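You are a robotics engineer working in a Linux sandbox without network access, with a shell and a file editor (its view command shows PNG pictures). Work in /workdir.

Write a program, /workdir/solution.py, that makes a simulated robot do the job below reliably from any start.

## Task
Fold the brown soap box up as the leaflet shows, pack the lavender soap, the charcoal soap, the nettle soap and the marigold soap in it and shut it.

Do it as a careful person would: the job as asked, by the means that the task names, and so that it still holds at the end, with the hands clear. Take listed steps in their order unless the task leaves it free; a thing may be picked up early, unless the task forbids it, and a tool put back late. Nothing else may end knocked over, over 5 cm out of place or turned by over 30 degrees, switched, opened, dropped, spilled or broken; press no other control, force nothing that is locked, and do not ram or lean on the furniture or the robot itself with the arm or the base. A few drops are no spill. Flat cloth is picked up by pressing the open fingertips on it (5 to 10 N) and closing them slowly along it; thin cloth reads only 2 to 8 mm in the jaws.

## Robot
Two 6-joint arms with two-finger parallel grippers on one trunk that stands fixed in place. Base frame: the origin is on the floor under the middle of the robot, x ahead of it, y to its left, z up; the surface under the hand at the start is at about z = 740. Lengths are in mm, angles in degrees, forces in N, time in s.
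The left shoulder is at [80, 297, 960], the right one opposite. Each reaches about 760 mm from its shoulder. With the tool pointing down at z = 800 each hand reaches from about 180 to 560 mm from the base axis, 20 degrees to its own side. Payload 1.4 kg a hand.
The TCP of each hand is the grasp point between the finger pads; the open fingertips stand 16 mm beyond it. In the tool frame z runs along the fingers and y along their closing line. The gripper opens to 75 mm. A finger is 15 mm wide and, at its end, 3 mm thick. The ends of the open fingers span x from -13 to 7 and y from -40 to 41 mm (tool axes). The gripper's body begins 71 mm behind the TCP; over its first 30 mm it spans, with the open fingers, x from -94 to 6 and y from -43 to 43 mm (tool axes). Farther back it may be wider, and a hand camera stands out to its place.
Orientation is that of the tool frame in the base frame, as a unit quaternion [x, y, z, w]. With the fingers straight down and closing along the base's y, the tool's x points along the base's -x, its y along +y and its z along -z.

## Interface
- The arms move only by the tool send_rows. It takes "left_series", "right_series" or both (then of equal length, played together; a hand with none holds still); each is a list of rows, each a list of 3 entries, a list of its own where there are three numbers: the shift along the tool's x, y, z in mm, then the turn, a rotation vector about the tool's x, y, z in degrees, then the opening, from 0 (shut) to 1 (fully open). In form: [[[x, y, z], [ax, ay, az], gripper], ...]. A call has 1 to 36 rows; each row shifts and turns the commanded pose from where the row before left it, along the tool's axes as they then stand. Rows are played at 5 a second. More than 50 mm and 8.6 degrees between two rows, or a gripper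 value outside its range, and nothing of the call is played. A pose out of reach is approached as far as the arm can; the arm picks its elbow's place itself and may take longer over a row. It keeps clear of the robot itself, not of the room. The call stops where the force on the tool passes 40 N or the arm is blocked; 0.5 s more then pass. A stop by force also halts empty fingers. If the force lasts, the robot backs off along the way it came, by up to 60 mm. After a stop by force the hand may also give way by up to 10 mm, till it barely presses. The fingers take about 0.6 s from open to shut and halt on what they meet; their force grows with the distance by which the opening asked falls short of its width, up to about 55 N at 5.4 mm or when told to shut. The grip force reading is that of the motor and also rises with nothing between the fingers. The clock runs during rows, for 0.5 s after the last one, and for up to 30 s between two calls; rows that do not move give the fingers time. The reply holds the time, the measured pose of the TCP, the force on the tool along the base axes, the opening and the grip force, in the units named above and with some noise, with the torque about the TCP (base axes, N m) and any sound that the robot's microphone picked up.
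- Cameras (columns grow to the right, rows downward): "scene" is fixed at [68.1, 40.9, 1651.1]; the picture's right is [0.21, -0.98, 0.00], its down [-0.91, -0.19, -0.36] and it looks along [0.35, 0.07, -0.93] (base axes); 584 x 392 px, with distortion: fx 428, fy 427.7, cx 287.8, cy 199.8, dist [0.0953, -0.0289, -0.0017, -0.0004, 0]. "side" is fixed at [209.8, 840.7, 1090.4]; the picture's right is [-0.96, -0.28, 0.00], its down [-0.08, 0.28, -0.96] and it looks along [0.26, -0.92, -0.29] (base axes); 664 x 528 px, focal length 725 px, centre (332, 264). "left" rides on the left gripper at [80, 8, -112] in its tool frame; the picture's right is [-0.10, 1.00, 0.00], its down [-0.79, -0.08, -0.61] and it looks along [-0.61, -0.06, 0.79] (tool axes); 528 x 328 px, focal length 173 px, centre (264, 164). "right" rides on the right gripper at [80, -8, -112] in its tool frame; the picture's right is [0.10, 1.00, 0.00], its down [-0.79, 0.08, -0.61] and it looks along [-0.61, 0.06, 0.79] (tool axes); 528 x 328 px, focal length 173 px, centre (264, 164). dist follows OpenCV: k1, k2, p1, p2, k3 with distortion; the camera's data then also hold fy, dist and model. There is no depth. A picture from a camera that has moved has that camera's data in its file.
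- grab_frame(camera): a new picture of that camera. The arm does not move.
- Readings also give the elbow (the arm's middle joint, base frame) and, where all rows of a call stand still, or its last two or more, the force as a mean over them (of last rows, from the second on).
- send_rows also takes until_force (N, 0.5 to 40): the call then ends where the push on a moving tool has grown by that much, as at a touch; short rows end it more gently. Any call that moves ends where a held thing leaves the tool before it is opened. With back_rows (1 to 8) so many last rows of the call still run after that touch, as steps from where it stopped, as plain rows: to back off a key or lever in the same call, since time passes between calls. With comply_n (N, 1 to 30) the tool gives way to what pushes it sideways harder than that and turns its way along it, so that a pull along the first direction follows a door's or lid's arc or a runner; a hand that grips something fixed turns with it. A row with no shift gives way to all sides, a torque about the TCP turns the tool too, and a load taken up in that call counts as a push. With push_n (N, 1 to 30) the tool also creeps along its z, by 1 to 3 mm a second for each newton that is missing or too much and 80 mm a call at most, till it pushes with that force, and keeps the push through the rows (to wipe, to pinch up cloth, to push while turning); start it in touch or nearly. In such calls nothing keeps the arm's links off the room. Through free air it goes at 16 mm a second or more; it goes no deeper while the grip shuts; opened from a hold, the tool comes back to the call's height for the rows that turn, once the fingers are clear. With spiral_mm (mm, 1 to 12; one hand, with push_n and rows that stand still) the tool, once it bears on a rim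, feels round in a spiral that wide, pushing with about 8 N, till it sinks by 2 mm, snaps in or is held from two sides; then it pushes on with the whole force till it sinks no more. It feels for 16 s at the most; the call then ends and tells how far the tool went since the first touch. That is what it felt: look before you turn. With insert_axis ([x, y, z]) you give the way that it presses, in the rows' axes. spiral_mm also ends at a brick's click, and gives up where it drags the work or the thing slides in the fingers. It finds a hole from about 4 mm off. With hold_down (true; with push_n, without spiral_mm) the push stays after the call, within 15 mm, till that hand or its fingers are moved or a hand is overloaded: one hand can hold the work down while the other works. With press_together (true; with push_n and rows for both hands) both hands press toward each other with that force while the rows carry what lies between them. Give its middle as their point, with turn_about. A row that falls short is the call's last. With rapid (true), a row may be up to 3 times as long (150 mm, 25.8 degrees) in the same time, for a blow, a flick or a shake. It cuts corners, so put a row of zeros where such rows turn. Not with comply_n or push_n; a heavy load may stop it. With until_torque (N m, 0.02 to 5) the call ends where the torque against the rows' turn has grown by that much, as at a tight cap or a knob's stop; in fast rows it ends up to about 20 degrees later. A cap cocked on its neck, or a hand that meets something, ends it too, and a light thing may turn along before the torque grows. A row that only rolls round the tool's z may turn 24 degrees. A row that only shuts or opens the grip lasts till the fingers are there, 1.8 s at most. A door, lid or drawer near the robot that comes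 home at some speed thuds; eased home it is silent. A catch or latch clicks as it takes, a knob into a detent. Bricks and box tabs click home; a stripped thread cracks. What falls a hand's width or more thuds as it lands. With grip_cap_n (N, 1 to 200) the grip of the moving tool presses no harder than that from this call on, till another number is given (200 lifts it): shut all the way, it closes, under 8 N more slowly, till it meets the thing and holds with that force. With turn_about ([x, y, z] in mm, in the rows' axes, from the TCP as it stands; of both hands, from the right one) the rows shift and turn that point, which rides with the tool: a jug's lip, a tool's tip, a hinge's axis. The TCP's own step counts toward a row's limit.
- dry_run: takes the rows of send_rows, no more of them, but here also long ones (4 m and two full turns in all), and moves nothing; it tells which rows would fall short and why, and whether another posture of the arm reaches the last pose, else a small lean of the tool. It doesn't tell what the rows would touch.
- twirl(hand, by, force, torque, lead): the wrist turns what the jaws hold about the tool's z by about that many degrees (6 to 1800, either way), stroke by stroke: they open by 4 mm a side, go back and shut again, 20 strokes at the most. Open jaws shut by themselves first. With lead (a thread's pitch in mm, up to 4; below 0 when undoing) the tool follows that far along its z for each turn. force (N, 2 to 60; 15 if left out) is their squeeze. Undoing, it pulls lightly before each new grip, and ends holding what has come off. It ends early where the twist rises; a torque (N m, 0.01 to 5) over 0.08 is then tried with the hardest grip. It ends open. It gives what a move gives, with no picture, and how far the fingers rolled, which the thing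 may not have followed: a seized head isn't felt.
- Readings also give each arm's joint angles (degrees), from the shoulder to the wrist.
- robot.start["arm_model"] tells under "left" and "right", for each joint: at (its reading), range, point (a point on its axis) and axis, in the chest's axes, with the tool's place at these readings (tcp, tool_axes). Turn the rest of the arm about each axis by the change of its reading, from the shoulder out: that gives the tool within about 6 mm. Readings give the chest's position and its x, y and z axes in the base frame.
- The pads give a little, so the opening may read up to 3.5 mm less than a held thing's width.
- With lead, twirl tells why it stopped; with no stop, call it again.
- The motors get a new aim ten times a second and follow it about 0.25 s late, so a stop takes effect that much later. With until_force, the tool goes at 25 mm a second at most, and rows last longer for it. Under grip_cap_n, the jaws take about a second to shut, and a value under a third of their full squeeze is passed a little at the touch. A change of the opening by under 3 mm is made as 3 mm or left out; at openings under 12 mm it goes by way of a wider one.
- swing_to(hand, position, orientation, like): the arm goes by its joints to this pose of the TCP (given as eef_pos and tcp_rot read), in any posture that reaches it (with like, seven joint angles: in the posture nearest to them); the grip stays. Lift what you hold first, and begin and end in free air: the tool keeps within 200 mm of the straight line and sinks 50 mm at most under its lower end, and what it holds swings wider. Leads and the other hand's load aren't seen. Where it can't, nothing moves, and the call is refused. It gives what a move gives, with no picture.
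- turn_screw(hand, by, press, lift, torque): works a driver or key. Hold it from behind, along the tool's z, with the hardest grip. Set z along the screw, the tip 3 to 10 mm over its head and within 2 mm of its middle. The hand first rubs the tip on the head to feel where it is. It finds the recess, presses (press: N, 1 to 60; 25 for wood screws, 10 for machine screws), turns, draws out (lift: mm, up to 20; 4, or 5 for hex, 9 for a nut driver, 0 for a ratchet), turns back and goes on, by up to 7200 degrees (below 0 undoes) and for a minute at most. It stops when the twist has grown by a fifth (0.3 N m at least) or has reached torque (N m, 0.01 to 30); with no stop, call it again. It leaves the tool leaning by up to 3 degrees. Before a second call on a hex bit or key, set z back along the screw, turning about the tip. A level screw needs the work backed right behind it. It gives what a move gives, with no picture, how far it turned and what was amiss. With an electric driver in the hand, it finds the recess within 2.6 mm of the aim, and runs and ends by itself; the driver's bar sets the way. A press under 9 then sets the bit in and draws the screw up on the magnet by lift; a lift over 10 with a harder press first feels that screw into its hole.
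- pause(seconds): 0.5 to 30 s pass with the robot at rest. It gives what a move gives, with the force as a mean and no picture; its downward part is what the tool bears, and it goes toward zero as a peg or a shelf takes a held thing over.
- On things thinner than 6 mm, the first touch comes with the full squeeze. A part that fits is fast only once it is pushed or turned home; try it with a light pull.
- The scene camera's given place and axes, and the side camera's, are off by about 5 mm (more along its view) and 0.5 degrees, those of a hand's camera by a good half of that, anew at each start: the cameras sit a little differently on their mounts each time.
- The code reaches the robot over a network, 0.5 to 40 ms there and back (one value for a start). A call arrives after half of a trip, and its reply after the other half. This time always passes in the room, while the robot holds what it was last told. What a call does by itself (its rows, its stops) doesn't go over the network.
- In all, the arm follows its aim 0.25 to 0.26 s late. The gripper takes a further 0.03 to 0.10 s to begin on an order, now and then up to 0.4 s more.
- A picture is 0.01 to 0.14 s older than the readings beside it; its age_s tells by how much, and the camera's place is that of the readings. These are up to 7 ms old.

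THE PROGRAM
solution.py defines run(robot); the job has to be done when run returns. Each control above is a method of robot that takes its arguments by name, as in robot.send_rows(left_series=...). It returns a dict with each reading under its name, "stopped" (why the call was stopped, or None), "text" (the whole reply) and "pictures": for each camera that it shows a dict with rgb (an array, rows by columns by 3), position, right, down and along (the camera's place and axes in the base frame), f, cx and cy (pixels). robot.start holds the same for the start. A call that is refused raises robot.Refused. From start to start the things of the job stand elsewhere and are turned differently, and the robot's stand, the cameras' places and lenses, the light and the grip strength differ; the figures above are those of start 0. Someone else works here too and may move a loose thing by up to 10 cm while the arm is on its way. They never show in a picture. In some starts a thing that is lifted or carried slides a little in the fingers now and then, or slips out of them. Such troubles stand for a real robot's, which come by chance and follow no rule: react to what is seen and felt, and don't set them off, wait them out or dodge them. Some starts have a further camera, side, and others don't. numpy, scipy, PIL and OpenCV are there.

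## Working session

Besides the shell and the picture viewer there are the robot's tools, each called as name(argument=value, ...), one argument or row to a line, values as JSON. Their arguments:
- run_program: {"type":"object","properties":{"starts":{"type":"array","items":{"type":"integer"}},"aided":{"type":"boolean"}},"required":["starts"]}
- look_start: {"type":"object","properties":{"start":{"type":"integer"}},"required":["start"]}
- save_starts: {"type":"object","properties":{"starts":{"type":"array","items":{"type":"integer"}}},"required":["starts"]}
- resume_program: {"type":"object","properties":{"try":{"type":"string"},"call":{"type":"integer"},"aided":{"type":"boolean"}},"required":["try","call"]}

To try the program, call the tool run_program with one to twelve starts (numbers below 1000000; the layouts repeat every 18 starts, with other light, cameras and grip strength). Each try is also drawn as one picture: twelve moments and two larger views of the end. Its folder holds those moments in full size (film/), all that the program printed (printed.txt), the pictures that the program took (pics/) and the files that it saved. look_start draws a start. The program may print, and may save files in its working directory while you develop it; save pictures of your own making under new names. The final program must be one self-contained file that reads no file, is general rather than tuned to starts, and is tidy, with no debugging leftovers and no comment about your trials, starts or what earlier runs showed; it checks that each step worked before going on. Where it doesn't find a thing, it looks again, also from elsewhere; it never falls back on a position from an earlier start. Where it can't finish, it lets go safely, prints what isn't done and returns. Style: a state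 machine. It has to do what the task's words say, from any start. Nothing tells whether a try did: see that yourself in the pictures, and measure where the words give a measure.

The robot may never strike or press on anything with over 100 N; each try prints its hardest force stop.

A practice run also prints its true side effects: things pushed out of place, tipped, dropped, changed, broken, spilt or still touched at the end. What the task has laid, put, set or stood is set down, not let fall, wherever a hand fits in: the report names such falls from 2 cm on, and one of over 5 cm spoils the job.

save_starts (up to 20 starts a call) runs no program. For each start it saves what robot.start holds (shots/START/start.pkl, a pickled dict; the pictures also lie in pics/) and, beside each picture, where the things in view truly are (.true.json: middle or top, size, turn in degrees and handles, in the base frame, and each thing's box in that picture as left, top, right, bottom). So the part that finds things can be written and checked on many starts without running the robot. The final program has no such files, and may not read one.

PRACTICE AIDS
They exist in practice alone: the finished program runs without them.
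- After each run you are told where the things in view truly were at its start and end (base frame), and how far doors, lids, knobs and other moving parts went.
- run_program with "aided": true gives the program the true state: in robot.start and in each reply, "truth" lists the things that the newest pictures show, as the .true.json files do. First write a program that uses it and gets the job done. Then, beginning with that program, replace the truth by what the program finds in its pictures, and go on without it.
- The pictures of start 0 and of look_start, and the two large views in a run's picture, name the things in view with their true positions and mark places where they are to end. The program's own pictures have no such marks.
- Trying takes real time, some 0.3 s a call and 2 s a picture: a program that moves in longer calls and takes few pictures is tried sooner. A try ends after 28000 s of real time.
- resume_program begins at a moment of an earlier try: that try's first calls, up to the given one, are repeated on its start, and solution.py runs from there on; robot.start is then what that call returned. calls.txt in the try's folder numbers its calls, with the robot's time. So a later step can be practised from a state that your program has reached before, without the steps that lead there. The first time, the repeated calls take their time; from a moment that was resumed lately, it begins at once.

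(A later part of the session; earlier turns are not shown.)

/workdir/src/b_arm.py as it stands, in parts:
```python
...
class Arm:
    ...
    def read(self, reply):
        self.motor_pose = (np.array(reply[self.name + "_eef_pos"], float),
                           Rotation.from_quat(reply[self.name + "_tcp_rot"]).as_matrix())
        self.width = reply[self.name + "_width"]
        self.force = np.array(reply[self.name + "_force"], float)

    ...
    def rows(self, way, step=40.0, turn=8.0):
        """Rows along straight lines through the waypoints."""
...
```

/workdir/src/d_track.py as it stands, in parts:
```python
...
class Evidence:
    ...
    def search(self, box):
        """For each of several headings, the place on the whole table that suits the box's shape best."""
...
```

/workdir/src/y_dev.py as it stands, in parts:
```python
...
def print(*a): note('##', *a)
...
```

resume_program(
  try="105_start131",
  call=340,
  aided=true,
)

```text
start 131: the program ran to its end; ended at 626 s after 132 calls; force stops 0; side effects: none; picture: runs/109_start131/film.png
truly, at the start (base frame, mm): brown soap box middle [433.0, -65.0, 741.0], turned -79.0 degrees; lavender soap middle [446.0, 182.0, 752.0], turned -111.0 degrees; brown soap box inside top [434.0, -65.0, 743.0], turned -79.0 degrees; charcoal soap middle [672.0, 162.0, 752.0], turned 88.0 degrees; nettle soap middle [460.0, -405.0, 752.0], turned 157.0 degrees; marigold soap middle [561.0, -290.0, 752.0], turned -128.0 degrees; gift crate middle [458.0, 350.0, 756.0], turned -90.0 degrees; pink face cloth middle [553.0, 663.0, 763.0], its own corners [[556.0, 736.0, 746.0], [499.0, 652.0, 745.0], [588.0, 532.0, 745.0], [625.0, 736.0, 746.0]], 33% lying open; brown soap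 box right front ear middle [361.0, -193.0, 741.0], turned to 0.0 degrees (shut 90.0, open 0.0)
truly, at the end (base frame, mm): brown soap box middle [444.0, -17.0, 741.0], turned -83.0 degrees; lavender soap middle [446.0, 182.0, 752.0], turned -111.0 degrees; brown soap box inside top [445.0, -17.0, 743.0], turned -83.0 degrees; charcoal soap middle [672.0, 162.0, 752.0], turned 88.0 degrees; nettle soap middle [460.0, -405.0, 752.0], turned 157.0 degrees; marigold soap middle [561.0, -290.0, 752.0], turned -128.0 degrees; gift crate middle [458.0, 350.0, 756.0], turned -90.0 degrees; brown soap box right front ear middle [381.0, -92.0, 761.0], turned to 89.5 degrees (shut 90.0, open 0.0); brown soap box right side middle [454.0, -108.0, 761.0], turned to 89.8 degrees (shut 90.0, open 0.0); brown soap box left side middle [433.0, 74.0, 761.0], turned to 90.0 degrees (shut 90.0, open 0.0); brown soap box left front ear middle [366.0, 42.0, 761.0], turned to 89.5 degrees (shut 90.0, open 0.0); brown soap box wall top middle [373.0, -25.0, 781.0], turned to 84.8 degrees (shut 90.0, open 0.0); brown soap box front wall middle [370.0, -26.0, 761.0], turned to 89.2 degrees (shut 90.0, open 0.0); brown soap box inner wall middle [377.0, -25.0, 762.0], turned to 94.1 degrees (shut 90.0, open 0.0); brown soap box right back ear middle [521.0, -78.0, 761.0], turned to 93.6 degrees (shut 90.0, open 0.0); brown soap box left back ear middle [505.0, 60.0, 761.0], turned to 93.5 degrees (shut 90.0, open 0.0)
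truly, parts that move: brown soap box right front ear turns from 90 (shut) to 0 (open) degrees: 0 at the start, -30.2 to 160.6 on the way, 89.5 at the end; brown soap box right side turns from 90 (shut) to 0 (open) degrees: 0 at the start, 0 to 147.7 on the way, 89.8 at the end; brown soap box inner wall turns from 90 (shut) to 0 (open) degrees: 0 at the start, -4 to 118.4 on the way, 94.1 at the end; brown soap box wall top turns from 90 (shut) to 0 (open) degrees: 0 at the start, -0.1 to 98.1 on the way, 84.8 at the end; brown soap box front wall turns from 90 (shut) to 0 (open) degrees: -0 at the start, -0 to 91.4 on the way, 89.2 at the end; brown soap box left front ear turns from 90 (shut) to 0 (open) degrees: 0 at the start, -53.8 to 159.9 on the way, 89.5 at the end; brown soap box right back ear turns from 90 (shut) to 0 (open) degrees: 0 at the start, -30.2 to 172 on the way, 93.6 at the end; brown soap box left side turns from 90 (shut) to 0 (open) degrees: 0 at the start, 0 to 154.5 on the way, 90 at the end
```

```bash
cd /workdir; cat runs/108_start123/verb.txt | cut -c1-320; cat runs/109_start131/verb.txt | cut -c1-200
```

```text
resume ('105_start123', 303) 9.44
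 > pry_front 303
  l 304 15,37,75  tip 14,40,74 rot 0,0,0 F -7,3,1 w0.0 
  l 305 15,37,3 -9,0,-26 tip 10,39,1 rot 0,1,0 F 4,1,17 w0.0 
  r 306 -166,-20,90  tip -165,-21,93 rot 0,0,0 F -2,-4,0 w74.9 
  r 307 -166,-20,13  tip -166,-20,18 rot 0,0,0 F 0,1,2 w74.9 
  r 308 -162,-20,0 0,0,-3 tip -166,-22,4 rot 0,0,0 F -2,-2,6 w74.9 
  r 309 -158,-20,0 12,2,-4 tip -155,-23,5 rot -1,-1,0 F -13,-4,5 w74.9 
   ! 310 ['right hand out of reach, : row 4 (row 4: the arm would meet the other arm; short by 6.0 mm and 1.0 degrees)']
  l 310 15,37,3 -9,0,-26 tip 13,38,1 rot 0,1,0 F 5,1,15 w0.0 
  r 310 -127,-20,55 9,2,-7 tip -148,-27,20 rot -2,-4,0 F -13,-8,0 w74.9 
## TROUBLE 313 raising_front a pose is out of reach
   T 396,-15,0 B=32 LS=86 LFE=83 LBE=92 RS=86 RFE=82 RBE=93 RW=9  
 > pry_front 328
  r 329 15,-37,75  tip 12,-36,78 rot 0,0,0 F -2,-1,3 w0.0 
  r 330 15,-37,3 -9,0,-26 tip 8,-35,2 rot 0,2,0 F 5,0,14 w0.0 
  l 331 -165,20,90  tip -166,20,91 rot 0,0,0 F -3,5,0 w74.9 
  l 332 -165,20,13  tip -165,20,16 rot 0,0,0 F -2,3,2 w74.9 
  l 333 -162,20,0 0,0,-3 tip -165,19,4 rot 0,0,0 F 0,2,4 w74.9 
  l 334 -157,20,0 12,-2,-4 tip -154,20,4 rot 0,-1,0 F -14,4,4 w74.9 
   ! 335 ['left hand out of reach, : row 4 (row 4: the arm would meet the other arm; short by 7.0 mm and 2.0 degrees)']
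  l 335 -127,20,55 9,-2,-7 tip -150,22,11 rot 0,-5,0 F -11,1,0 w74.9 
  r 335 15,-37,3 -9,0,-26 tip 11,-37,2 rot 0,1,0 F 6,-1,13 w0.0 
## TROUBLE 338 raising_front a pose is out of reach
resume ('105_start131', 340) 6.57
 > roll_front 340
  l 342 15,37,75  tip 13,38,78 rot 0,0,0 F -5,1,1 w0.0 [BW=32 FW=35 LBE=94 LFE=82 LS=85 RBE=94 RFE=82 RS=82 WT=51 box=438,-9,741/2/0]
  l 344 15,37,3 -3,0,-16 tip 11,38,1 rot 1,0,0 F -1,3,16 w0.0 []
  r 346 -125,-42,111  tip -129,-41,112 rot 0,0,0 F 0,-2,1 w44.0 [box=437,-9,741/2/0]
  r 348 -125,-42,56  tip -126,-39,58 rot 0,0,0 F 0,0,1 w44.0 []
  r 350 -125,-42,56  tip -125,-42,57 rot 0,0,0 F 0,1,1 w44.0 []
  r 352 -102,-42,62 2,0,0 tip -98,-43,62 rot 0,-1,0 F -4,-2,1 w44.0 [FW=45 IW=2 WT=61]
  r 354 -76,-42,68 3,0,0 tip -74,-42,69 rot 0,0,-1 F -6,-5,0 w44.0 [FW=61 LFE=84 LS=84 RFE=83 RS=81 WT=65]
  r 356 -56,-42,63 3,0,-2 tip -60,-43,61 rot 0,0,0 F -4,0,4 w44.0 [FW=68 IW=4 LFE=86 RFE=84 WT=78]
  r 358 -44,-42,54 3,0,-3 tip -48,-43,54 rot 0,1,0 F -4,-1,4 w44.0 [FW=81 IW=5 LFE=93 RFE=99 RS=82 WT=80]
  r 360 -40,-42,45 2,0,-5 tip -39,-43,45 rot 0,0,0 F -2,0,7 w44.0 [FW=91 IW=8 LFE=106 LS=87 RFE=114 RS=87 WT=81]
  r 362 -38,-42,39 1,0,-9 tip -41,-42,39 rot 0,0,0 F -3,0,9 w44.0 [IW=12 LFE=105 LS=90 RS=91 WT=86]
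  r 364 -39,-42,35 1,0,-9 tip -41,-43,38 rot 0,-1,0 F -3,-1,9 w41.0 [LFE=104 RFE=112 RS=92 WT=88]
  r 366 -40,-42,34 1,0,-12 tip -41,-43,37 rot -1,-1,0 F -1,1,12 w41.2 []
  r 368 -40,-42,33 1,0,-15 tip -42,-43,37 rot -1,-1,0 F -1,0,16 w41.2 [IW=13 LS=91]
  r 370 -28,-42,38 1,0,-3 tip -38,-43,32 rot 0,2,0 F 2,3,0 w53.0 [FW=65 IW=0 LFE=87 LS=88 RFE=85 RS=83 WT=51]
  r 372 -32,-42,33 1,0,-12 tip -58,-50,5 rot -1,5,0 F -3,-2,2 w49.0 [FW=46 LFE=84 RFE=82]
  r 374 -81,-42,26 0,0,-5 tip -95,-45,16 rot -1,2,0 F 1,3,-2 w21.2 [FW=80 LFE=88 LS=86 RFE=87 RS=81]
  r 376 -74,-42,24 0,0,-2 tip -78,-48,16 rot -2,1,-1 F -9,-3,2 w12.0 [FW=89 IW=-1 LFE=89 RFE=89 RS=79 WT=17 box=439,-11,743/4/1]
  r 378 -71,-42,23 0,0,-2 tip -72,-47,16 rot -1,0,2 F 6,4,-3 w5.2 [FW=90 LFE=90 RS=77 WT=4 box=440,-12,742/5/1]
  r 381 -71,-42,20 3,0,-21 tip -72,-50,11 rot -2,-1,1 F -3,-2,17 w6.0 [WT=6 box=440,-12,741/4/0]
  l 383 -70,64,58  tip -67,62,57 rot 0,-1,0 F 7,-3,-1 w0.0 [IW=-3 RS=78 WT=4]
  l 385 -70,64,58  tip -68,63,58 rot 0,0,0 F 3,-2,-1 w0.0 [IW=-2 RFE=90 WT=3]
  l 387 -70,64,58  tip -68,63,58 rot 0,0,0 F 8,-3,-4 w0.0 []
  l 389 -70,64,58  tip -69,63,58 rot 0,0,0 F 3,-1,-2 w0.0 []
  l 391 -70,64,44 0,0,-4 tip -69,66,40 rot 1,-1,1 F 5,-1,2 w0.0 [LS=90]
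  l 393 -70,64,42 1,0,-12 tip -67,67,37 rot 2,-1,1 F -3,1,13 w0.0 [LFE=91 LS=92]
  l 395 -70,64,42 1,0,-17 tip -69,67,36 rot 2,-1,1 F -5,2,16 w0.0 []
  l 397 -70,64,42 2,0,-22 tip -68,68,36 rot 2,-1,1 F -1,0,20 w0.0 []
  l 399 -70,64,42 2,0,-26 tip -68,68,35 rot 2,-1,1 F 0,-1,20 w0.0 []
  l 401 -70,64,42 2,0,-18 tip -69,67,36 rot 2,-1,1 F -1,0,16 w0.0 []
  r 403 -84,-42,80  tip -90,-46,72 rot -1,1,0 F -3,-2,-2 w30.0 [FW=64 IW=1 RFE=82 WT=28 box=440,-11,741/5/0]
  r 405 -86,-77,130  tip -87,-74,129 rot 0,0,0 F 7,3,0 w30.0 [FW=51 LFE=85 LS=88 WT=29 box=441,-11,741/5/0]
  l 406 -69,99,130  tip -72,96,127 rot 0,0,0 F -3,-1,-2 w0.0 []
   T 442,-11,5 F=51 T=29 B=32 LS=88 LFE=85 LBE=94 RS=78 RFE=82 RBE=94  
 > roll_front 412
  l 414 15,37,75  tip 11,39,78 rot 1,0,0 F -2,1,2 w0.0 []
  l 416 15,37,3 -3,0,-16 tip 11,39,1 rot 1,1,0 F 2,1,16 w0.0 []
  r 418 -120,-42,118  tip -123,-42,118 rot 0,0,0 F -3,-3,1 w44.0 []
  r 420 -120,-42,63  tip -121,-38,66 rot 1,0,0 F 0,-2,4 w44.0 []
  r 422 -120,-42,63  tip -120,-44,61 rot 0,0,0 F -4,-3,1 w44.0 []
  r 424 -120,-42,63  tip -121,-42,61 rot 0,0,0 F -1,-1,-3 w44.0 []
  r 426 -96,-42,68 2,0,0 tip -91,-40,71 rot 0,-1,0 F -5,-1,-2 w43.8 [FW=65 LFE=86 LS=87 WT=31 box=441,-12,741/5/0]
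  r 428 -76,-42,68 2,0,0 tip -70,-41,72 rot 0,-1,0 F -3,-1,0 w43.8 [FW=79 LFE=88 LS=86 RFE=86 WT=37]
  r 430 -56,-42,63 2,0,-2 tip -55,-41,65 rot 0,-1,0 F -3,0,3 w43.8 [FW=85 IW=4 LFE=89 RFE=91 WT=52]
  r 432 -44,-42,54 2,0,-3 tip -47,-41,57 rot 0,1,0 F -5,-1,5 w43.8 [FW=91 IW=12 LFE=94 RFE=101 RS=79 WT=55]
  r 434 -40,-42,45 2,0,-5 tip -44,-41,43 rot 0,1,0 F -6,0,8 w43.8 [IW=14 LFE=100 LS=87 RS=87 WT=80]
  r 436 -38,-42,39 1,0,-9 tip -45,-41,41 rot 0,0,0 F -7,-3,11 w44.0 [IW=18 LFE=99 LS=88 RFE=100 RS=88]
  r 438 -39,-42,37 1,0,-12 tip -48,-43,25 rot 0,2,1 F -1,0,7 w44.0 [IW=30 LFE=94 LS=91 RFE=94 RS=91 WT=98]
  r 440 -46,-42,21 1,0,-12 tip -47,-44,9 rot 0,-1,0 F -3,-1,6 w35.2 [IW=46 LFE=93 RFE=93 box=440,-12,741/5/0]
  r 442 -81,-42,26 0,0,-5 tip -79,-50,16 rot -3,-2,0 F -7,-2,2 w22.8 [IW=97 LFE=92 LS=90 RFE=92 RS=90 WT=72 box=444,-15,741/8/0]
  r 444 -74,-42,24 0,0,-2 tip -72,-49,17 rot -2,-1,0 F -2,-1,1 w14.5 [IW=112 LFE=90 RFE=90 WT=68 box=445,-15,742/8/1]
  r 446 -71,-42,23 0,0,-2 tip -69,-47,15 rot -1,-1,2 F 1,-1,-1 w8.8 [IW=118 WT=61 box=444,-15,741/8/0]
  r 449 -71,-42,20 3,0,-21 tip -68,-50,12 rot -1,-1,1 F 1,-1,16 w9.2 [IW=103 WT=77]
  l 451 -70,64,58  tip -71,64,56 rot 1,0,0 F 5,-2,-1 w0.0 [IW=102 WT=79]
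  l 453 -70,64,58  tip -72,63,58 rot 0,0,0 F 1,0,-1 w0.0 []
   ! 454 ['heard: click, click']
  l 455 -70,64,58  tip -71,63,58 rot 0,0,0 F -3,0,-2 w0.0 [IW=101]
  l 457 -70,64,44 0,0,-4 tip -72,68,44 rot 2,0,0 F -2,2,6 w0.0 []
  l 459 -70,64,42 1,0,-12 tip -71,70,42 rot 2,0,0 F -1,2,13 w0.0 []
  l 461 -70,64,42 2,0,-18 tip -71,71,41 rot 2,0,1 F -3,2,19 w0.0 [IW=97 WT=84]
  r 463 -84,-42,80  tip -85,-42,77 rot 0,0,0 F 1,0,-2 w29.5 [IW=94 WT=85 box=443,-16,741/7/0]
  r 465 -87,-77,130  tip -86,-76,125 rot 0,0,0 F 2,1,0 w29.5 [FW=89 box=444,-17,741/7/0]
  l 466 -67,99,130  tip -69,98,126 rot 1,0,0 F 0,0,-2 w0.0 []
   T 445,-17,7 F=89 T=85 I=94 LFE=90 RS=90 RFE=90  
GAVE UP rolling_front
```

```bash
cd /workdir
grep -n "^SIDE_V\|^END_U\|^WALL\|^EAR_U\|^CARD\|SIDE_V,.*=" src/d_box.py; sed -n 1,60p src/d_box.py; python3 - <<'EOF'
import glob,re,numpy as np
for d in sorted(glob.glob('runs/099_*')+glob.glob('runs/096_*')):
    L=open(d+'/verb.txt').read().split('\n'); on=False
    for l in L:
        if '> raise_side' in l: on=True; rows=[]; arm=l.split()[3][0]
        elif on and l.startswith('  %s '%arm): rows.append(l)
        elif on and l.startswith('   T'):
            on=False; m=re.search(r'%sS=(\d+)'%arm.upper(),l); e=re.search(r'%sFE=(-?\d+)'%arm.upper(),l)
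            if not m or int(m[1])<70 or len(rows)<8: continue
            out=[]
            for r in rows[-7:-2]:
                t=np.array(re.search(r'tip (\S+)',r)[1].split(','),float); F=np.array(re.search(r' F (\S+)',r)[1].split(','),float)
                v=abs(t[1])-90; out.append('%3.0f/%2.0f(%2.0f)'%(np.degrees(np.arctan2(t[2],v)),np.hypot(t[2],v),np.linalg.norm(F)))
            print(d[5:],arm,l.split()[1],' '.join(out),'rest',m[1],e[1] if e else '')
EOF
```

```text
5:CARD = 2.6
6:SIDE_V, END_U, EAR_U, WALL = 91.4, 74.1, 70.8, 39.3

# ---------------------------------------------------------------- the box
# Box frame: the origin is on the table under the middle of the base, u points to the lid, v to its left.

CARD = 2.6
SIDE_V, END_U, EAR_U, WALL = 91.4, 74.1, 70.8, 39.3
TOP_U, INNER_U, LID_U, FLAP_U, WING_V = -113.4, -120.3, 113.4, 251.0, 86.3

# The left half of the flat blank's outline, from the inner wall to the tuck flap.
HALF_BLANK = [(-157.5, 0), (-157.5, 32), (-160.5, 33), (-160.5, 67), (-157.5, 68), (-157.5, 85.9), (-121.4, 88.7),
              (-121.4, 118.7), (-101.5, 128.7), (-71, 128.7), (-71, 130.7), (71, 130.7), (71, 128.7),
              (97.5, 128.7), (117.3, 118.7), (117.3, 86.3), (119.2, 86.3), (126.2, 100.3), (139.3, 110.4),
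              (154.4, 118), (233.5, 118), (245.3, 87.1), (251, 86.3), (251, 82.6), (282.8, 70.4), (282.8, 0)]


def mirrored(half):
    return np.array(half + [(u, -v) for u, v in half[::-1] if v], float)


BLANK = mirrored(HALF_BLANK)


def rim(polygon, spacing=3.0):
    """Points along a clockwise outline, with its direction and outward normal there."""
    points, along = [], []
    for a, b in zip(polygon, np.roll(polygon, -1, 0)):
        length = np.linalg.norm(b - a)
        for t in np.arange(3, length - 2.99, spacing):
            points.append(a + (b - a) * t / length)
            along.append((b - a) / length)
    points, along = (np.pad(x, ((0, 0), (0, 1))) for x in (points, along))
    return points, along, np.cross(UP, along)


def panels():
    """Name: parent, flat outline, a point of the crease, and the axis that the panel folds about."""
    table = {
        "base": (None, [(-END_U, 0), (-END_U, 90), (END_U, 90), (END_U, 0)], 0, 0),
        "front": ("base", [(TOP_U, 0), (TOP_U, 88.7), (-END_U, 88.7), (-END_U, 0)], -END_U, 1),
        "top": ("front", [(INNER_U, 0), (INNER_U, 88.7), (TOP_U, 88.7), (TOP_U, 0)], TOP_U, 1),
        "inner": ("top", HALF_BLANK[:6] + [(INNER_U, 88.7), (INNER_U, 0)], INNER_U, 1),
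        "back": ("base", [(END_U, 0), (END_U, 88.7), (LID_U, 88.7), (LID_U, 0)], END_U, -1),
        "lid": ("back", [(LID_U, 0), (LID_U, WING_V), (FLAP_U, WING_V), (FLAP_U, 0)], LID_U, -1),
        "flap": ("lid", [(FLAP_U, 0)] + HALF_BLANK[-3:], FLAP_U, -1)}
    table = {name: (parent, mirrored(half), vec(u, 0, CARD / 2), vec(0, sign, 0))
             for name, (parent, half, u, sign) in table.items()}
    for side, hand in ((1, "left"), (-1, "right")):
        for name, parent, outline, u, v, axis in (
                ("side", "base", [(-71, SIDE_V), (-71, 130.7), (71, 130.7), (71, SIDE_V)], 0, SIDE_V, (side, 0, 0)),
                ("front ear", hand + " side", [(-121.4, 94)] + HALF_BLANK[7:10] + [(-71, 94)], -EAR_U, 0, (0, 1, 0)),
                ("back ear", hand + " side", [(71, 94)] + HALF_BLANK[12:15] + [(117.3, 94)], EAR_U, 0, (0, -1, 0)),
                ("wing", "lid", HALF_BLANK[16:22], 0, WING_V, (side, 0, 0))):
            outline = np.array(outline[::side], float) * [1, side]
            table[hand + " " + name] = parent, outline, vec(u, v * side, CARD / 2), vec(*axis)
    return table


PANELS = panels()


096_start72 l 325,96,9 128/28( 4) 135/28(13) 142/28(20) 149/27(31) 164/25(33) rest 85 -38
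096_start72 r 325,95,9 122/26( 7) 132/27(12) 140/26(18) 146/25(25) 159/25(30) rest 87 -38
096_start74 l 322,-84,6 125/24(14) 132/25(11) 140/25(16) 147/24(27) 153/22(30) rest 85 -34
096_start74 r 322,-84,6 123/24( 6) 133/25(11) 138/24(17) 146/23(25) 151/23(29) rest 81 -16
096_start76 l 311,-65,4 126/26( 8) 133/26(11) 140/26(17) 146/25(27) 158/24(30) rest 86 -37
096_start76 r 311,-65,4 126/26( 4) 135/25(10) 138/25(16) 143/25(25) 150/24(31) rest 83 -23
096_start77 l 433,-64,11 132/28( 6) 136/28(18) 141/27(17) 146/25(25) 161/24(31) rest 88 -38
096_start77 r 432,-63,11 121/27( 7) 135/27(12) 141/27(17) 148/26(25) 153/25(29) rest 86 -36
096_start79 l 321,14,-5 120/24( 7) 132/25(10) 137/25(19) 142/24(29) 149/23(35) rest 85 -36
096_start79 r 321,14,-5 126/26( 8) 132/25(15) 138/25(20) 142/24(28) 152/21(33) rest 85 -36
096_start80 l 431,-37,-0 129/27(11) 136/28(14) 141/27(18) 149/26(26) 162/25(29) rest 88 -38
096_start80 r 430,-37,-0 129/27( 5) 135/27(12) 140/26(16) 148/25(23) 156/24(28) rest 86 -34
096_start82 l 324,-2,-2 126/29( 6) 136/29(13) 142/29(17) 147/27(28) 160/27(31) rest 86 -38
096_start82 r 324,-2,-2 124/25( 8) 130/25(14) 135/24(18) 142/23(29) 152/21(32) rest 85 -36
096_start84 l 381,27,-3 129/27( 6) 134/28(12) 141/27(21) 146/25(27) 156/24(29) rest 86 -36
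096_start84 r 381,26,-3 122/25( 4) 133/25(10) 138/24(17) 146/23(26) 151/23(29) rest 85 -26
096_start85 l 420,40,-10 119/25( 7) 133/25(11) 140/25(17) 147/24(25) 155/21(29) rest 83 -21
096_start85 r 420,40,-10 127/25( 8) 132/25( 9) 138/25(16) 142/24(27) 155/23(32) rest 88 -38
096_start86 l 371,-42,8 124/25( 6) 135/25(15) 142/24(19) 149/23(24) 157/23(30) rest 84 -29
096_start86 r 370,-33,8 128/23( 6) 137/23( 7) 142/23(15) 148/22(22) 151/23(26) rest 81 -7
096_start87 l 414,-52,-2 131/28( 7) 134/28(11) 142/28(17) 148/26(25) 159/26(30) rest 88 -37
096_start87 r 414,-52,-2 127/26( 9) 138/27(14) 144/27(19) 151/26(23) 154/25(28) rest 83 -26
096_start89 l 477,-25,4 129/26( 6) 133/26(14) 138/25(16) 142/24(25) 147/24(29) rest 87 -34
096_start89 r 477,-24,4 127/25(10) 138/27(11) 144/26(16) 149/26(24) 153/25(26) rest 84 -23
099_start102 l 380,27,-4 126/27( 6) 135/27(12) 141/27(19) 146/25(24) 156/24(31) rest 85 -35
099_start102 r 380,27,-4 126/26( 9) 133/26(12) 141/26(18) 148/25(25) 161/24(30) rest 86 -37
099_start103 l 419,39,-10 121/27( 7) 136/28(11) 143/26(15) 149/26(22) 158/24(28) rest 84 -26
099_start103 r 418,40,-10 129/28(15) 134/29(12) 138/28(18) 146/27(28) 160/23(32) rest 88 -39
099_start104 l 371,-41,8 126/26( 5) 133/25(16) 138/24(15) 148/22(27) 153/22(30) rest 85 -30
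099_start104 r 370,-36,8 122/25( 7) 138/25(12) 144/26(15) 148/25(22) 153/25(27) rest 81 -12
099_start106 l 309,-42,11 124/25( 6) 132/24(17) 137/23(20) 144/22(27) 150/22(31) rest 86 -34
099_start106 r 309,-42,11 121/27( 7) 139/28(11) 145/28(15) 152/27(27) 158/27(29) rest 82 -24
099_start107 l 477,-22,4 130/26( 7) 133/26(12) 140/26(21) 143/25(24) 150/24(30) rest 87 -36
099_start107 r 477,-22,4 129/27( 7) 135/27(11) 141/27(16) 149/26(23) 162/25(29) rest 88 -37
099_start90 l 325,97,9 124/25( 6) 135/25(13) 140/25(19) 146/25(27) 152/24(32) rest 84 -34
099_start90 r 326,96,9 129/27(12) 134/28( 9) 141/27(17) 146/25(24) 159/25(28) rest 88 -37
099_start93 l 343,-18,5 129/27( 7) 135/27(17) 138/27(17) 144/26(25) 156/24(29) rest 86 -37
099_start93 r 343,-19,5 129/27( 6) 134/28(13) 140/26(17) 148/26(25) 159/26(32) rest 86 -37
099_start94 l 310,-68,4 127/25(13) 132/25(14) 137/25(22) 144/24(29) 157/23(33) rest 87 -38
099_start94 r 310,-68,4 124/25( 6) 137/26(12) 141/26(17) 146/25(25) 153/25(35) rest 82 -24
099_start95 l 433,-65,11 126/24( 8) 132/24(11) 137/23(17) 144/22(24) 149/21(29) rest 85 -26
099_start95 r 433,-64,11 124/25( 9) 140/26(10) 143/26(18) 148/25(23) 153/25(31) rest 82 -17
099_start97 l 320,12,-4 129/26( 9) 133/26(10) 138/27(20) 143/25(28) 158/24(31) rest 86 -37
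099_start97 r 320,12,-4 122/25( 7) 132/24(13) 138/24(19) 142/23(29) 150/22(31) rest 85 -35
099_start98 l 429,-35,-0 132/27( 6) 136/28(13) 141/27(15) 149/26(25) 154/25(27) rest 87 -35
099_start98 r 429,-34,-0 122/25(13) 132/25(10) 140/25(16) 147/24(24) 151/23(31) rest 83 -21
099_start99 l 378,36,4 129/26( 7) 135/27(12) 141/27(23) 146/27(28) 152/26(31) rest 85 -36
099_start99 r 378,35,4 125/24(13) 130/25(14) 138/24(18) 144/22(28) 152/21(29) rest 86 -35
```

```bash
cd /workdir; python3 - <<'EOF'
import glob,re,numpy as np
for d in sorted(glob.glob('runs/099_*')+glob.glob('runs/096_*')+glob.glob('runs/092_*')):
    L=open(d+'/verb.txt').read().split('\n'); on=False; last=''
    for l in L:
        if '> roll_front' in l: on=True; rows=[]
        elif on and re.match('  [lr] ',l): rows.append(l)
        elif l.startswith('   T') or 'TROUBLE' in l:
            if on:
                on=False
                i=[k for k,r in enumerate(rows) if r.split()[2].startswith('-81,')]
                g=lambda r: re.search(r'tip (\S+)',r)[1].split(',')
                if i:
                    i=i[0]; print(d[5:], ' '.join('%s,%s(%s)'%(g(r)[0],g(r)[2],r.split()[3].split(',')[-1]) for r in rows[i-3:i]),'|',[r.split('w')[1].strip() for r in rows[i:i+4]], ' '.join(re.findall(r' [FTI]=\d+',l)), '<<', ' '.join(re.findall(r' [FTI]=\d+',last)))
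                else: print(d[5:], l[:80])
            last=l
EOF
```

```text
092_start54 -49,42(-12) -51,38(-15) -51,20(-15) | ['24.2', '13.3', '8.6', '9.0']  F=89  T=84  I=95 << 
092_start55 -46,39(-9) -44,25(-12) -49,11(-12) | ['22.4', '14.4', '9.0', '9.6']  F=89  T=88  I=91 <<  F=43  T=43
092_start57 -45,40(-9) -46,27(-12) -45,11(-12) | ['23.5', '13.9', '8.5', '9.2']  F=89  T=85  I=94 <<  F=45  T=39
092_start60 -46,27(-9) -46,21(-9) -47,17(-9) | ['26.2', '13.2', '8.5', '9.2']  F=89  T=86  I=92 <<  F=43  T=42
092_start61 -48,42(-15) -50,38(-18) -54,10(-18) | ['22.8', '14.4', '8.4', '9.2']  F=89  T=84  I=94 <<  F=43  T=41
092_start62 -46,41(-12) -47,31(-15) -46,5(-15) | ['24.1', '13.7', '8.6', '9.4']  F=89  T=80  I=99 <<  T=36
092_start63 -49,43(-9) -48,27(-12) -47,14(-12) | ['24.6', '13.9', '8.7', '9.3']  F=89  T=86  I=93 <<  F=44  T=39
092_start65 -41,27(-9) -46,22(-9) -47,16(-9) | ['23.2', '14.0', '8.6', '9.5']  F=89  T=86  I=92 <<  F=43  T=40
092_start66 -48,42(-9) -49,29(-12) -43,8(-12) | ['22.8', '0.0', '22.8', '14.3']  F=89  T=84  I=95 <<  F=45  T=39
092_start67 -47,39(-9) -47,27(-12) -47,12(-12) | ['25.8', '12.8', '8.7', '9.4']  F=89  T=86  I=93 <<  F=44  T=40
092_start70 -46,42(-9) -47,39(-12) -52,16(-15) | ['25.6', '12.9', '8.6', '9.3']  F=89  T=84  I=95 <<  F=44  T=40
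096_start72 -47,43(-9) -48,38(-12) -50,20(-12) | ['20.7', '0.0', '20.7', '0.0']  F=89  T=85  I=94 <<  F=43  T=43
096_start74 -46,36(-12) -47,20(-12) 8,-1(-16) | ['22.0', '22.0', '14.7', '8.8']  F=89  T=82  I=97 << 
096_start76 -43,32(-12) -43,31(-12) -49,13(-15) | ['24.4', '12.8', '8.5', '9.4']  F=89  T=84  I=95 << 
096_start77 -45,37(-9) -44,22(-12) -48,10(-12) | ['26.2', '13.2', '8.6', '9.1']  F=89  T=85  I=94 <<  F=44  T=39
096_start79 -46,43(-12) -51,23(-15) -50,6(-15) | ['23.0', '15.1', '8.9', '9.4']  F=89  T=87  I=92 <<  F=42  T=45
096_start82 ## TROUBLE 402 rolling_front the inner wall does not go down
096_start82 -47,38(-9) -44,24(-12) -48,11(-12) | ['24.6', '14.6', '8.7', '9.2']  F=89  T=85  I=94 << 
096_start84 -48,40(-9) -50,24(-12) -48,9(-12) | ['22.5', '0.0', '22.5', '14.7']  F=89  T=84  I=95 <<  F=45  T=39
096_start86 -46,36(-15) -55,10(-15) 11,0(-16) | ['22.5', '22.5', '14.5', '8.8']  F=89  T=81  I=97 << 
096_start87 -46,38(-9) -52,21(-12) 10,4(-16) | ['25.7', '25.7', '13.1', '8.6']  F=89  T=87  I=92 <<  F=44  T=39
096_start89 -43,23(-12) -46,5(-12) 17,3(-16) | ['22.2', '22.2', '13.7', '8.6']  F=89  T=86  I=93 <<  T=42
099_start102 -48,40(-9) -46,27(-12) -47,15(-12) | ['23.8', '13.7', '8.6', '9.4']  F=89  T=87  I=92 <<  F=44  T=42
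099_start103 -46,33(-18) -46,31(-21) -54,6(-24) | ['21.8', '0.0', '21.8', '13.4']  F=89  T=89  I=90 <<  F=36  T=55
099_start104 -49,42(-12) -49,40(-15) -56,13(-18) | ['23.0', '14.4', '9.0', '9.4']  F=89  T=83  I=96 <<  F=40  T=44
099_start106 -52,31(-15) -50,5(-15) 9,1(-16) | ['22.5', '22.5', '14.5', '8.8']  F=89  T=83  I=96 <<  F=44  T=40
099_start107 -47,39(-9) -46,25(-12) -49,11(-12) | ['22.7', '14.5', '8.6', '9.4']  F=89  T=87  I=92 <<  F=38  T=45
099_start90 -48,34(-9) -42,26(-9) -43,20(-9) | ['26.3', '13.0', '8.6', '9.1']  F=89  T=88  I=91 <<  F=45  T=38
099_start93 -47,43(-9) -49,39(-12) -48,18(-12) | ['23.5', '14.7', '8.8', '9.7']  F=89  T=88  I=91 <<  F=42  T=47
099_start94 -45,42(-9) -47,38(-12) -49,17(-12) | ['22.7', '14.0', '8.6', '9.7']  F=89  T=86  I=93 <<  F=42  T=43
099_start95 -42,34(-18) -43,31(-21) -52,3(-24) | ['23.3', '14.6', '8.7', '9.3']  F=89  T=85  I=94 <<  F=37  T=50
099_start97 -41,28(-9) -41,21(-9) -44,14(-9) | ['24.8', '13.1', '8.5', '9.2']  F=89  T=88  I=90 <<  F=36  T=49
099_start98 -50,40(-15) -56,12(-18) 9,0(-16) | ['23.8', '23.8', '15.5', '9.0']  F=89  T=85  I=94 <<  F=38  T=49
099_start99 -41,36(-18) -42,32(-21) -50,5(-21) | ['23.0', '14.1', '8.6', '9.3']  F=89  T=88  I=91 <<  F=37  T=54
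```

```bash
cd /workdir; for d in runs/092_* runs/096_* runs/099_*; do awk -v d=$d '/^ > /{a=$2} /out of reach, :/{s=$0; sub(/.*out of reach, :/,"",s); print substr(d,6), a, s}' $d/out.txt; done | cut -c1-170; echo; grep -h TROUBLE runs/096_*/out.txt runs/099_*/out.txt | cut -d' ' -f4- | sed 's/row [0-9]*/row/' | cut -c1-70| sort | uniq -c | sort -rn; cat src/i_shut.py
```

```text
092_start54 fold_flap  row 1 (row 1: the arm can't take that pose from this posture; short by 0.0 mm and 3.0 degrees)"]
092_start54 fold_flap  row 5 (row 5: the arm can't take that pose from this posture; short by 14.0 mm and 8.0 degrees)"]
092_start61 turn_blank  row 1 (row 1: the arm would meet the robot's body; short by 3.0 mm and 0.0 degrees)"]
092_start62 fold_flap  row 1 (row 1: the arm can't take that pose from this posture; short by 0.0 mm and 3.0 degrees)"]
092_start62 fold_flap  row 5 (row 5: the arm can't take that pose from this posture; short by 11.0 mm and 7.0 degrees)"]
092_start62 fold_flap  row 1 (row 1: the arm can't take that pose from this posture; short by 0.0 mm and 5.0 degrees)"]
092_start63 carry_soap  row 3 (row 3: the arm can't take that pose from this posture; short by 6.0 mm and 0.0 degrees)"]
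092_start67 fold_flap  row 1 (row 1: the arm can't take that pose from this posture; short by 0.0 mm and 3.0 degrees)"]
092_start67 fold_flap  row 5 (row 5: the arm can't take that pose from this posture; short by 12.0 mm and 7.0 degrees)"]
092_start67 fold_flap  row 1 (row 1: the arm can't take that pose from this posture; short by 0.0 mm and 7.0 degrees)"]
096_start77 raise_side  row 2 (row 2: joint 4 at its end (1 is at the shoulder); short by 7.0 mm and 0.0 degrees)']
096_start77 raise_side  row 1 (row 1: joint 4 at its end (1 is at the shoulder); short by 16.0 mm and 0.0 degrees)']
096_start77 raise_side  row 1 (row 1: joint 4 at its end (1 is at the shoulder); short by 16.0 mm and 0.0 degrees)']
096_start79 turn_blank  row 2 (row 2: the arm would meet the robot's body; short by 10.0 mm and 1.0 degrees)"]
096_start80 raise_back  row 4 (row 4: joint 4 at its end (1 is at the shoulder); short by 10.0 mm and 0.0 degrees)']
096_start80 raise_back  row 4 (row 4: joint 4 at its end (1 is at the shoulder); short by 16.0 mm and 0.0 degrees)']
096_start86 fold_wing  row 1 (row 1: the arm can't take that pose from this posture; short by 0.0 mm and 4.0 degrees)"]
099_start95 carry_soap  row 4 (row 4: joint 4 at its end (1 is at the shoulder); short by 18.0 mm and 0.0 degrees)']
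099_start99 pry_front  row 12 (row 12: the arm would meet the other arm; short by 5.0 mm and 1.0 degrees)']
099_start99 pry_front  row 1 (row 1: the arm would meet the other arm; short by 42.0 mm and 7.0 degrees)']
099_start99 carry_soap  row 10 (row 10: joint 6 at its end (1 is at the shoulder); short by 16.0 mm and 9.0 degrees)']
099_start99 carry_soap  row 9 (row 9: joint 6 at its end (1 is at the shoulder); short by 5.0 mm and 8.0 degrees)']
099_start99 carry_soap  row 9 (row 9: joint 6 at its end (1 is at the shoulder); short by 5.0 mm and 8.0 degrees)']

      5 raising_sides stopped in row (left hand): the force on the tool passed
      3 raising_sides stopped in row (right hand): the force on the tool passe
      3 packing a pose is out of reach
      2 packing stopped in row (left hand): the held thing left the tool; 
      2 folding_flap no card between the fingers
      2 easing_back stopped in row (right hand): the force on the tool passed 
      1 turning a pose is out of reach
      1 tucking stopped in row (right hand): the force on the tool passed 
      1 rolling_front the inner wall does not go down
      1 raising_sides stopped in row (left hand): the arm was blocked (hand on
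      1 raising_front a pose is out of reach
      1 packing the marigold soap is not in the fingers
      1 packing the lavender soap is not in the fingers
      1 packing stopped in row (right hand): the held thing left the tool;
      1 packing stopped in row (right hand): the held thing left the tool
      1 packing a finger landed on the lavender soap
      1 folding_wings a pose is out of reach
      1 easing_back stopped in row (left hand): the force on the tool passed i
      1 clearing the nettle soap is not in the fingers
      1 clearing a finger landed on the charcoal soap


# ---------------------------------------------------------------- shutting the lid

FLAP_LENGTH = BLANK[:, 0].max() - FLAP_U
LID_LOOSE = {"back": (20, 95), "lid": (0, 100), "flap": (-20, 110), "left wing": (20, 110), "right wing": (20, 110)}


def from_side(side, slant):
    """The tool's rotation, on the flat blank, that pinches a panel of the lid from beside it."""
    return rot([0, 90, 0]) @ orient(-90 * side, slant)


def scoop(rig, arm, rise, radius, v, behind=-2, slant=60):
    """The open fingers astride the lid's side edge, the lid standing at rise degrees."""
    R = yaw(rig.box.heading) @ rot([0, np.interp(rise, (60, 88), (14, 0)), 0]) @ orient(-90 * arm.side, slant)
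    return Aim(rig.box.at((END_U + radius * cos(rise) - behind, arm.side * v, radius * sin(rise))), R, OPENING)


def fold_flap(rig):
    """One hand holds the front wall; the other stands the lid up and turns the tuck flap over."""
    arm = rig.nearer(rig.box.y)
    s, holder, R = arm.side, rig.other(arm), from_side(arm.side, 60)
    rig.unsure = {"back": (10, 95), "lid": (-10, 70), "flap": (-10, 110)}

    def on_wall(z, gap=None, force=0):
        return rig.on_box((3.4 - END_U, -60 * s, z), 90 * s, 20, 0, gap, force=(0, 0, -force))

    def aim(back, lid, flap, gap=None, out=0):
        return rig.on_panel("flap", {"back": back, "lid": lid, "flap": flap},
                            vec(FLAP_U + 11, 42 * s, CARD / 2) - out * R[:, 2], R, gap)

    rig.swing({holder: [on_wall(80, 30)]})
    rig.move(holder, on_wall(24))
    rig.settle(holder)
    rig.pinch(holder)
    rig.move(holder, on_wall(24, 0, 10))
    rise = lid_rise(rig.box) + 4
    rig.swing({arm: [scoop(rig, arm, rise, 110, 170).shifted(50 * UP, OPENING)]})
    rig.move(arm, *[scoop(rig, arm, *way) for way in ((rise, 110, 160), (rise, 110, 101), (65, 115, 98, 15),
                                                     (88, 135, 90, 32), (88, 185, 70, 32), (88, 188, 42, 32))])
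    rig.settle(arm)
    rig.move(arm, aim(80, 8, 0, 8).trimmed(arm.aim.trim), step=8)
    rig.pinch(arm)
    for way in ((65, 10, 35), (50, 10, 75), (38, 8, 110), (32, 8, 124)):
        rig.move(arm, aim(*way))
    rig.move(arm, aim(36, 7, 90), aim(40, 6, 62), turn=4)
    rig.grip(24, arm)
    rig.move(arm, aim(40, 6, 62, 24, 110))
    rig.move(holder, on_wall(24))
    rig.grip(30, holder)
    rig.box.folds.update({"back": 40, "lid": 4, "flap": 60})
    rig.lift(arm, holder)


def fold_wing(rig, arm):
    """One hand bears on a soap; the other pinches a wing, creases the lid by it if need be, and turns it in."""
    s, holder, name, R = arm.side, rig.other(arm), arm.name + " wing", from_side(arm.side, 68)
    rise, lid = lid_rise(rig.box) + 4, rig.box.folds["lid"] + 2
    rig.unsure = {"back": (10, 95), "lid": (-10, 70), "flap": (20, 100), name: (-10, 110)}

    def on_soap(z, force=0):
        return rig.on_box((-24, -48 * s, z), 30 * s, 26, 31 * s, 0, force=(0, 0, -force))

    def aim(back, lid, wing=0, gap=None, out=0, force=0):
        return rig.on_panel(name, {"back": back, "lid": lid, name: wing}, vec(182, 93 * s, CARD / 2) - out * R[:, 2], R,
                            gap, force * vec(sin(back), 0, -cos(back)))

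    rig.swing({holder: [on_soap(90)], arm: [scoop(rig, arm, rise, 108, 170).shifted(40 * UP, OPENING)]})
    rig.move(holder, on_soap(29), on_soap(27, 20), step=15)
    rig.move(arm, *[scoop(rig, arm, *way) for way in ((rise, 108, 160), (rise, 108, 101), (70, 108, 96, 30, 68))])
    rig.settle(arm)
    rig.move(arm, aim(74 - lid, lid, 0, 8).trimmed(arm.aim.trim), step=8)
    rig.settle(arm)
    rig.pinch(arm)
    if lid < 22:
        for back, lid, force in ((70, 22, 3), (58, 38, 4), (50, 50, 4), (46, 57, 3), (47, 30, 0)):
            rig.move(arm, aim(back, lid, force=force))
    for angles in ((20, 40, 60), (80, 100, 114), (95, 75, 55)):
        rig.move(arm, *[aim(74 - lid, lid, wing) for wing in angles])
    rig.move(arm, aim(42, lid, 55))
    rig.grip(20, arm)
    rig.move(arm, aim(42, lid, 55, 20, 60))
    rig.box.folds.update({"back": 42, "lid": lid, name: 55})
    rig.lift(holder)
    rig.park()


def lower_lid(rig):
    """The backs of both hands' fingers lay the wings in and carry the lid down by them, to between the side walls."""
    folds = dict(rig.box.folds)
    back, lid, low = folds["back"], folds["lid"], 76 + 3 * min(rig.tries("lower"), 1)
    rig.unsure = LID_LOOSE

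    def aim(arm, back, lid, wing=None, squeeze=0, off=0, lead=0):
        s, name = arm.side, arm.name + " wing"
        place = rig.on_panel(name, {"back": back, "lid": lid, name: wing or folds[name]}, vec(222, 104 * s, -3 - off),
                             np.eye(3)).place
        force = -lead * sin(back + lid), -s * squeeze, lead * cos(back + lid)
        pitch, roll = (np.interp(back + lid, (70, 130), ends) for ends in ((24, 0), (20, 14)))
        return rig.on_box(rig.box.local(place), 0, pitch, -roll * s, 0, (0, 0, TIP - 6), force)

    rig.swing({arm: [aim(arm, back, lid, off=22).shifted(vec(0, 30 * arm.side, 20), 0)] for arm in rig.arms})
    rig.together(lambda arm: [aim(arm, back, lid, off=13)], 15)
    rig.settle(*rig.arms)
    ways = [(back + 2, lid + 1, 75, 2, 1), (back + 4, lid + 2, 92, 4.5), (55, max(30, lid), 94, 5.5),
            (68, 40, 94, 6.5, 0, 0.5), (80, 50, 94, 7.5, 0, 0.7), (85, 60, 93, 8, 0, 1), (86, low - 6, 93, 8, 0, 1),
            (86, low, 93, 8, 0, 1)]
    rig.trace({arm: [aim(arm, *way) for way in ways] for arm in rig.arms}, 3)
    rig.together(lambda arm: [aim(arm, 86, low, 90, 3, 0, 0.5), aim(arm, 86, low, 90, off=4)], 8)
    rig.together(lambda arm: [aim(arm, 86, low, 90, off=25)], 12)
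    rig.box.folds.update({"back": 86, "lid": 70, "left wing": 87, "right wing": 87})
    rig.lift(*rig.arms)


def lid_slope(box):
    return 180 - box.folds["back"] - box.folds["lid"]


def on_flap(box, radius=FLAP_LENGTH):
    """u and z of the tuck flap, so far from its crease."""
    turn, shift = box.frames()["flap"]
    return box.local(turn @ vec(FLAP_U + radius, 0, CARD / 2) + shift)[::2]


def at_flap(rig, arm, u, z, lean, push=0, up=0):
    """The shut fingertips at the front of the box, leaning so as to reach in under the lid."""
    for less in range(0, 31, 3):
        aim = rig.on_box((u, 22 * arm.side, z), -90 * arm.side, 24, (lean - less) * arm.side, 0, force=(push, 0, up))
        if arm.clear(arm.command(aim)):
            break
    return aim


def lift_lid(rig):
    """Raises a lid that has come down too far with its flap outside, by a fingertip under the flap's edge."""
    arm = rig.nearer(rig.box.y)
    (edge, height), top = on_flap(rig.box), 61 + 3 * min(rig.tries("lift"), 2)
    rig.unsure = LID_LOOSE
    rig.swing({arm: [at_flap(rig, arm, edge - 13, height + 55, 12)]})
    rig.move(arm, at_flap(rig, arm, edge - 13, height - 14, 12), step=15)
    rig.settle(arm)
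    ways = (-82, height - 14, 32, 1.5), (-80, max(48, height - 10), 32, 1.5, 2), (-78, top, 32, 1, 1)
    rig.move(arm, *[at_flap(rig, arm, *way) for way in ways], step=8)
    rig.move(arm, at_flap(rig, arm, -100, top, 12), step=15)
    rig.box.folds["lid"] = 70
    rig.lift(arm)


def on_lid(rig, arm, radius, slope, force=0, pull=0, up=0):
    """The shut fingertips on the lid, so far from its hinge."""
    place = END_U + 8 - radius * cos(slope), 22 * arm.side, 44.5 + radius * sin(slope) + up
    return rig.on_box(place, 0, 6, -28 * arm.side, 0, force=(-pull, 0, -force))


def enter_box(rig, arm, holder):
    """While the holder bears on the lid's hinge, a fingertip turns the flap in and goes down behind the front wall."""
    slope, crease = lid_slope(rig.box), on_flap(rig.box, 0)
    first = rig.box.folds["flap"] - slope
    last = max(first + 15, np.degrees(np.arccos(np.clip((crease[0] + 54) / FLAP_LENGTH, 0, 0.5))))

    def at_edge(share, push=0, off=0):
        droop = first + share * (last - first)
        (u, z), lean = crease - FLAP_LENGTH * vec(cos(droop), sin(droop)), np.interp(droop, (35, 75), (5, 25))
        return at_flap(rig, arm, u - (25 - lean) / 5 - off, max(z - 10, 55), lean, push, push / 5)

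    rig.swing({holder: [on_lid(rig, holder, 27, slope, up=55)]})
    rig.move(holder, on_lid(rig, holder, 27, slope, up=8))
    rig.swing({arm: [at_edge(0, off=12).shifted(50 * UP, 0)]})
    rig.move(arm, at_edge(0, off=12), step=15)
    rig.settle(arm, holder, within=1.5)
    for share in (0, 0.3, 0.55, 0.8, 1, 1):
        rig.play({holder: holder.rows([on_lid(rig, holder, 27, slope, 4 + 5 * share, 2 + 3 * share)], 6),
                  arm: arm.rows([at_edge(share, 1 + 3.5 * share).trimmed(arm.corrected(3))], 10)})
    for u in (-54, -47):
        rig.trace({arm: [at_flap(rig, arm, u, 54, 25, 4)]}, 3, 8)
        for z in (45, 39, 35):
            rig.move(arm, at_flap(rig, arm, u, z, 25, 4, -2), step=6)
            if rig.fingertip(arm)[2] > z + 7.5:
                break
        if rig.fingertip(arm)[2] < 42:
            return True
    return False


def tuck_flap(rig):
    """Presses the lid down so that its flap slides into the box along a finger of the other hand."""
    arm = rig.nearer(rig.box.y)
    holder, slope = rig.other(arm), lid_slope(rig.box)
    rig.unsure = LID_LOOSE

    def slope_now():
        u, _, z = rig.fingertip(holder)
        return bearing(END_U + 8 - u, z - 44.5)

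    tucked = enter_box(rig, arm, holder)
    if tucked:
        rig.move(arm, at_flap(rig, arm, -58, 35, 25, 1.5, -1.5))
        rig.move(holder, holder.aim.shifted(0 * UP), holder.aim.shifted(14 * UP), on_lid(rig, holder, 80, slope, up=12))
        for force in (3, 6, 9, 12, 15):
            rig.move(holder, on_lid(rig, holder, 80, 9, force), step=6)
            if slope_now() < 9:
                break
        tucked = slope_now() < 12.5
        rig.move(holder, on_lid(rig, holder, 80, slope_now(), 6 * tucked))
        rig.move(arm, at_flap(rig, arm, -59, 38, 25), step=15)
    rig.move(arm, at_flap(rig, arm, -68, 55, 25), at_flap(rig, arm, -90, 72, 15), step=12)
    if tucked:
        rig.move(holder, on_lid(rig, holder, 80, 0.5, 4), step=6)
        rig.box.folds.update({"back": 89, "lid": 90, "flap": 90})
    rig.lift(arm, holder)


def is_covered(rig):
    """Whether only card is to be seen from above where the soaps lie."""
    view = rig.overview()
    top = rig.box.at([(u, v, 42) for u in range(-50, 61, 5) for v in range(-75, 76, 5)])
    return (sample(view.cardness(), view.project(top)) > 0).mean() > 0.7


def press_lid(rig):
    """Presses the lid's front down level with the walls."""
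    arm = rig.nearer(rig.box.y)
    rig.unsure = {"lid": (60, 100)}

    def aim(z, force=0):
        return rig.on_box((-45, 0, z), -45 * arm.side, 10, 0, 0, force=(0, 0, -force))

    rig.swing({arm: [aim(110)]})
    rig.move(arm, aim(70))
    rig.settle(arm)
    for force in (0, 2, 4, 6, 9):
        rig.move(arm, aim(44, force), step=8)
        if rig.fingertip(arm)[2] < 45:
            break
    rig.lift(arm)
```

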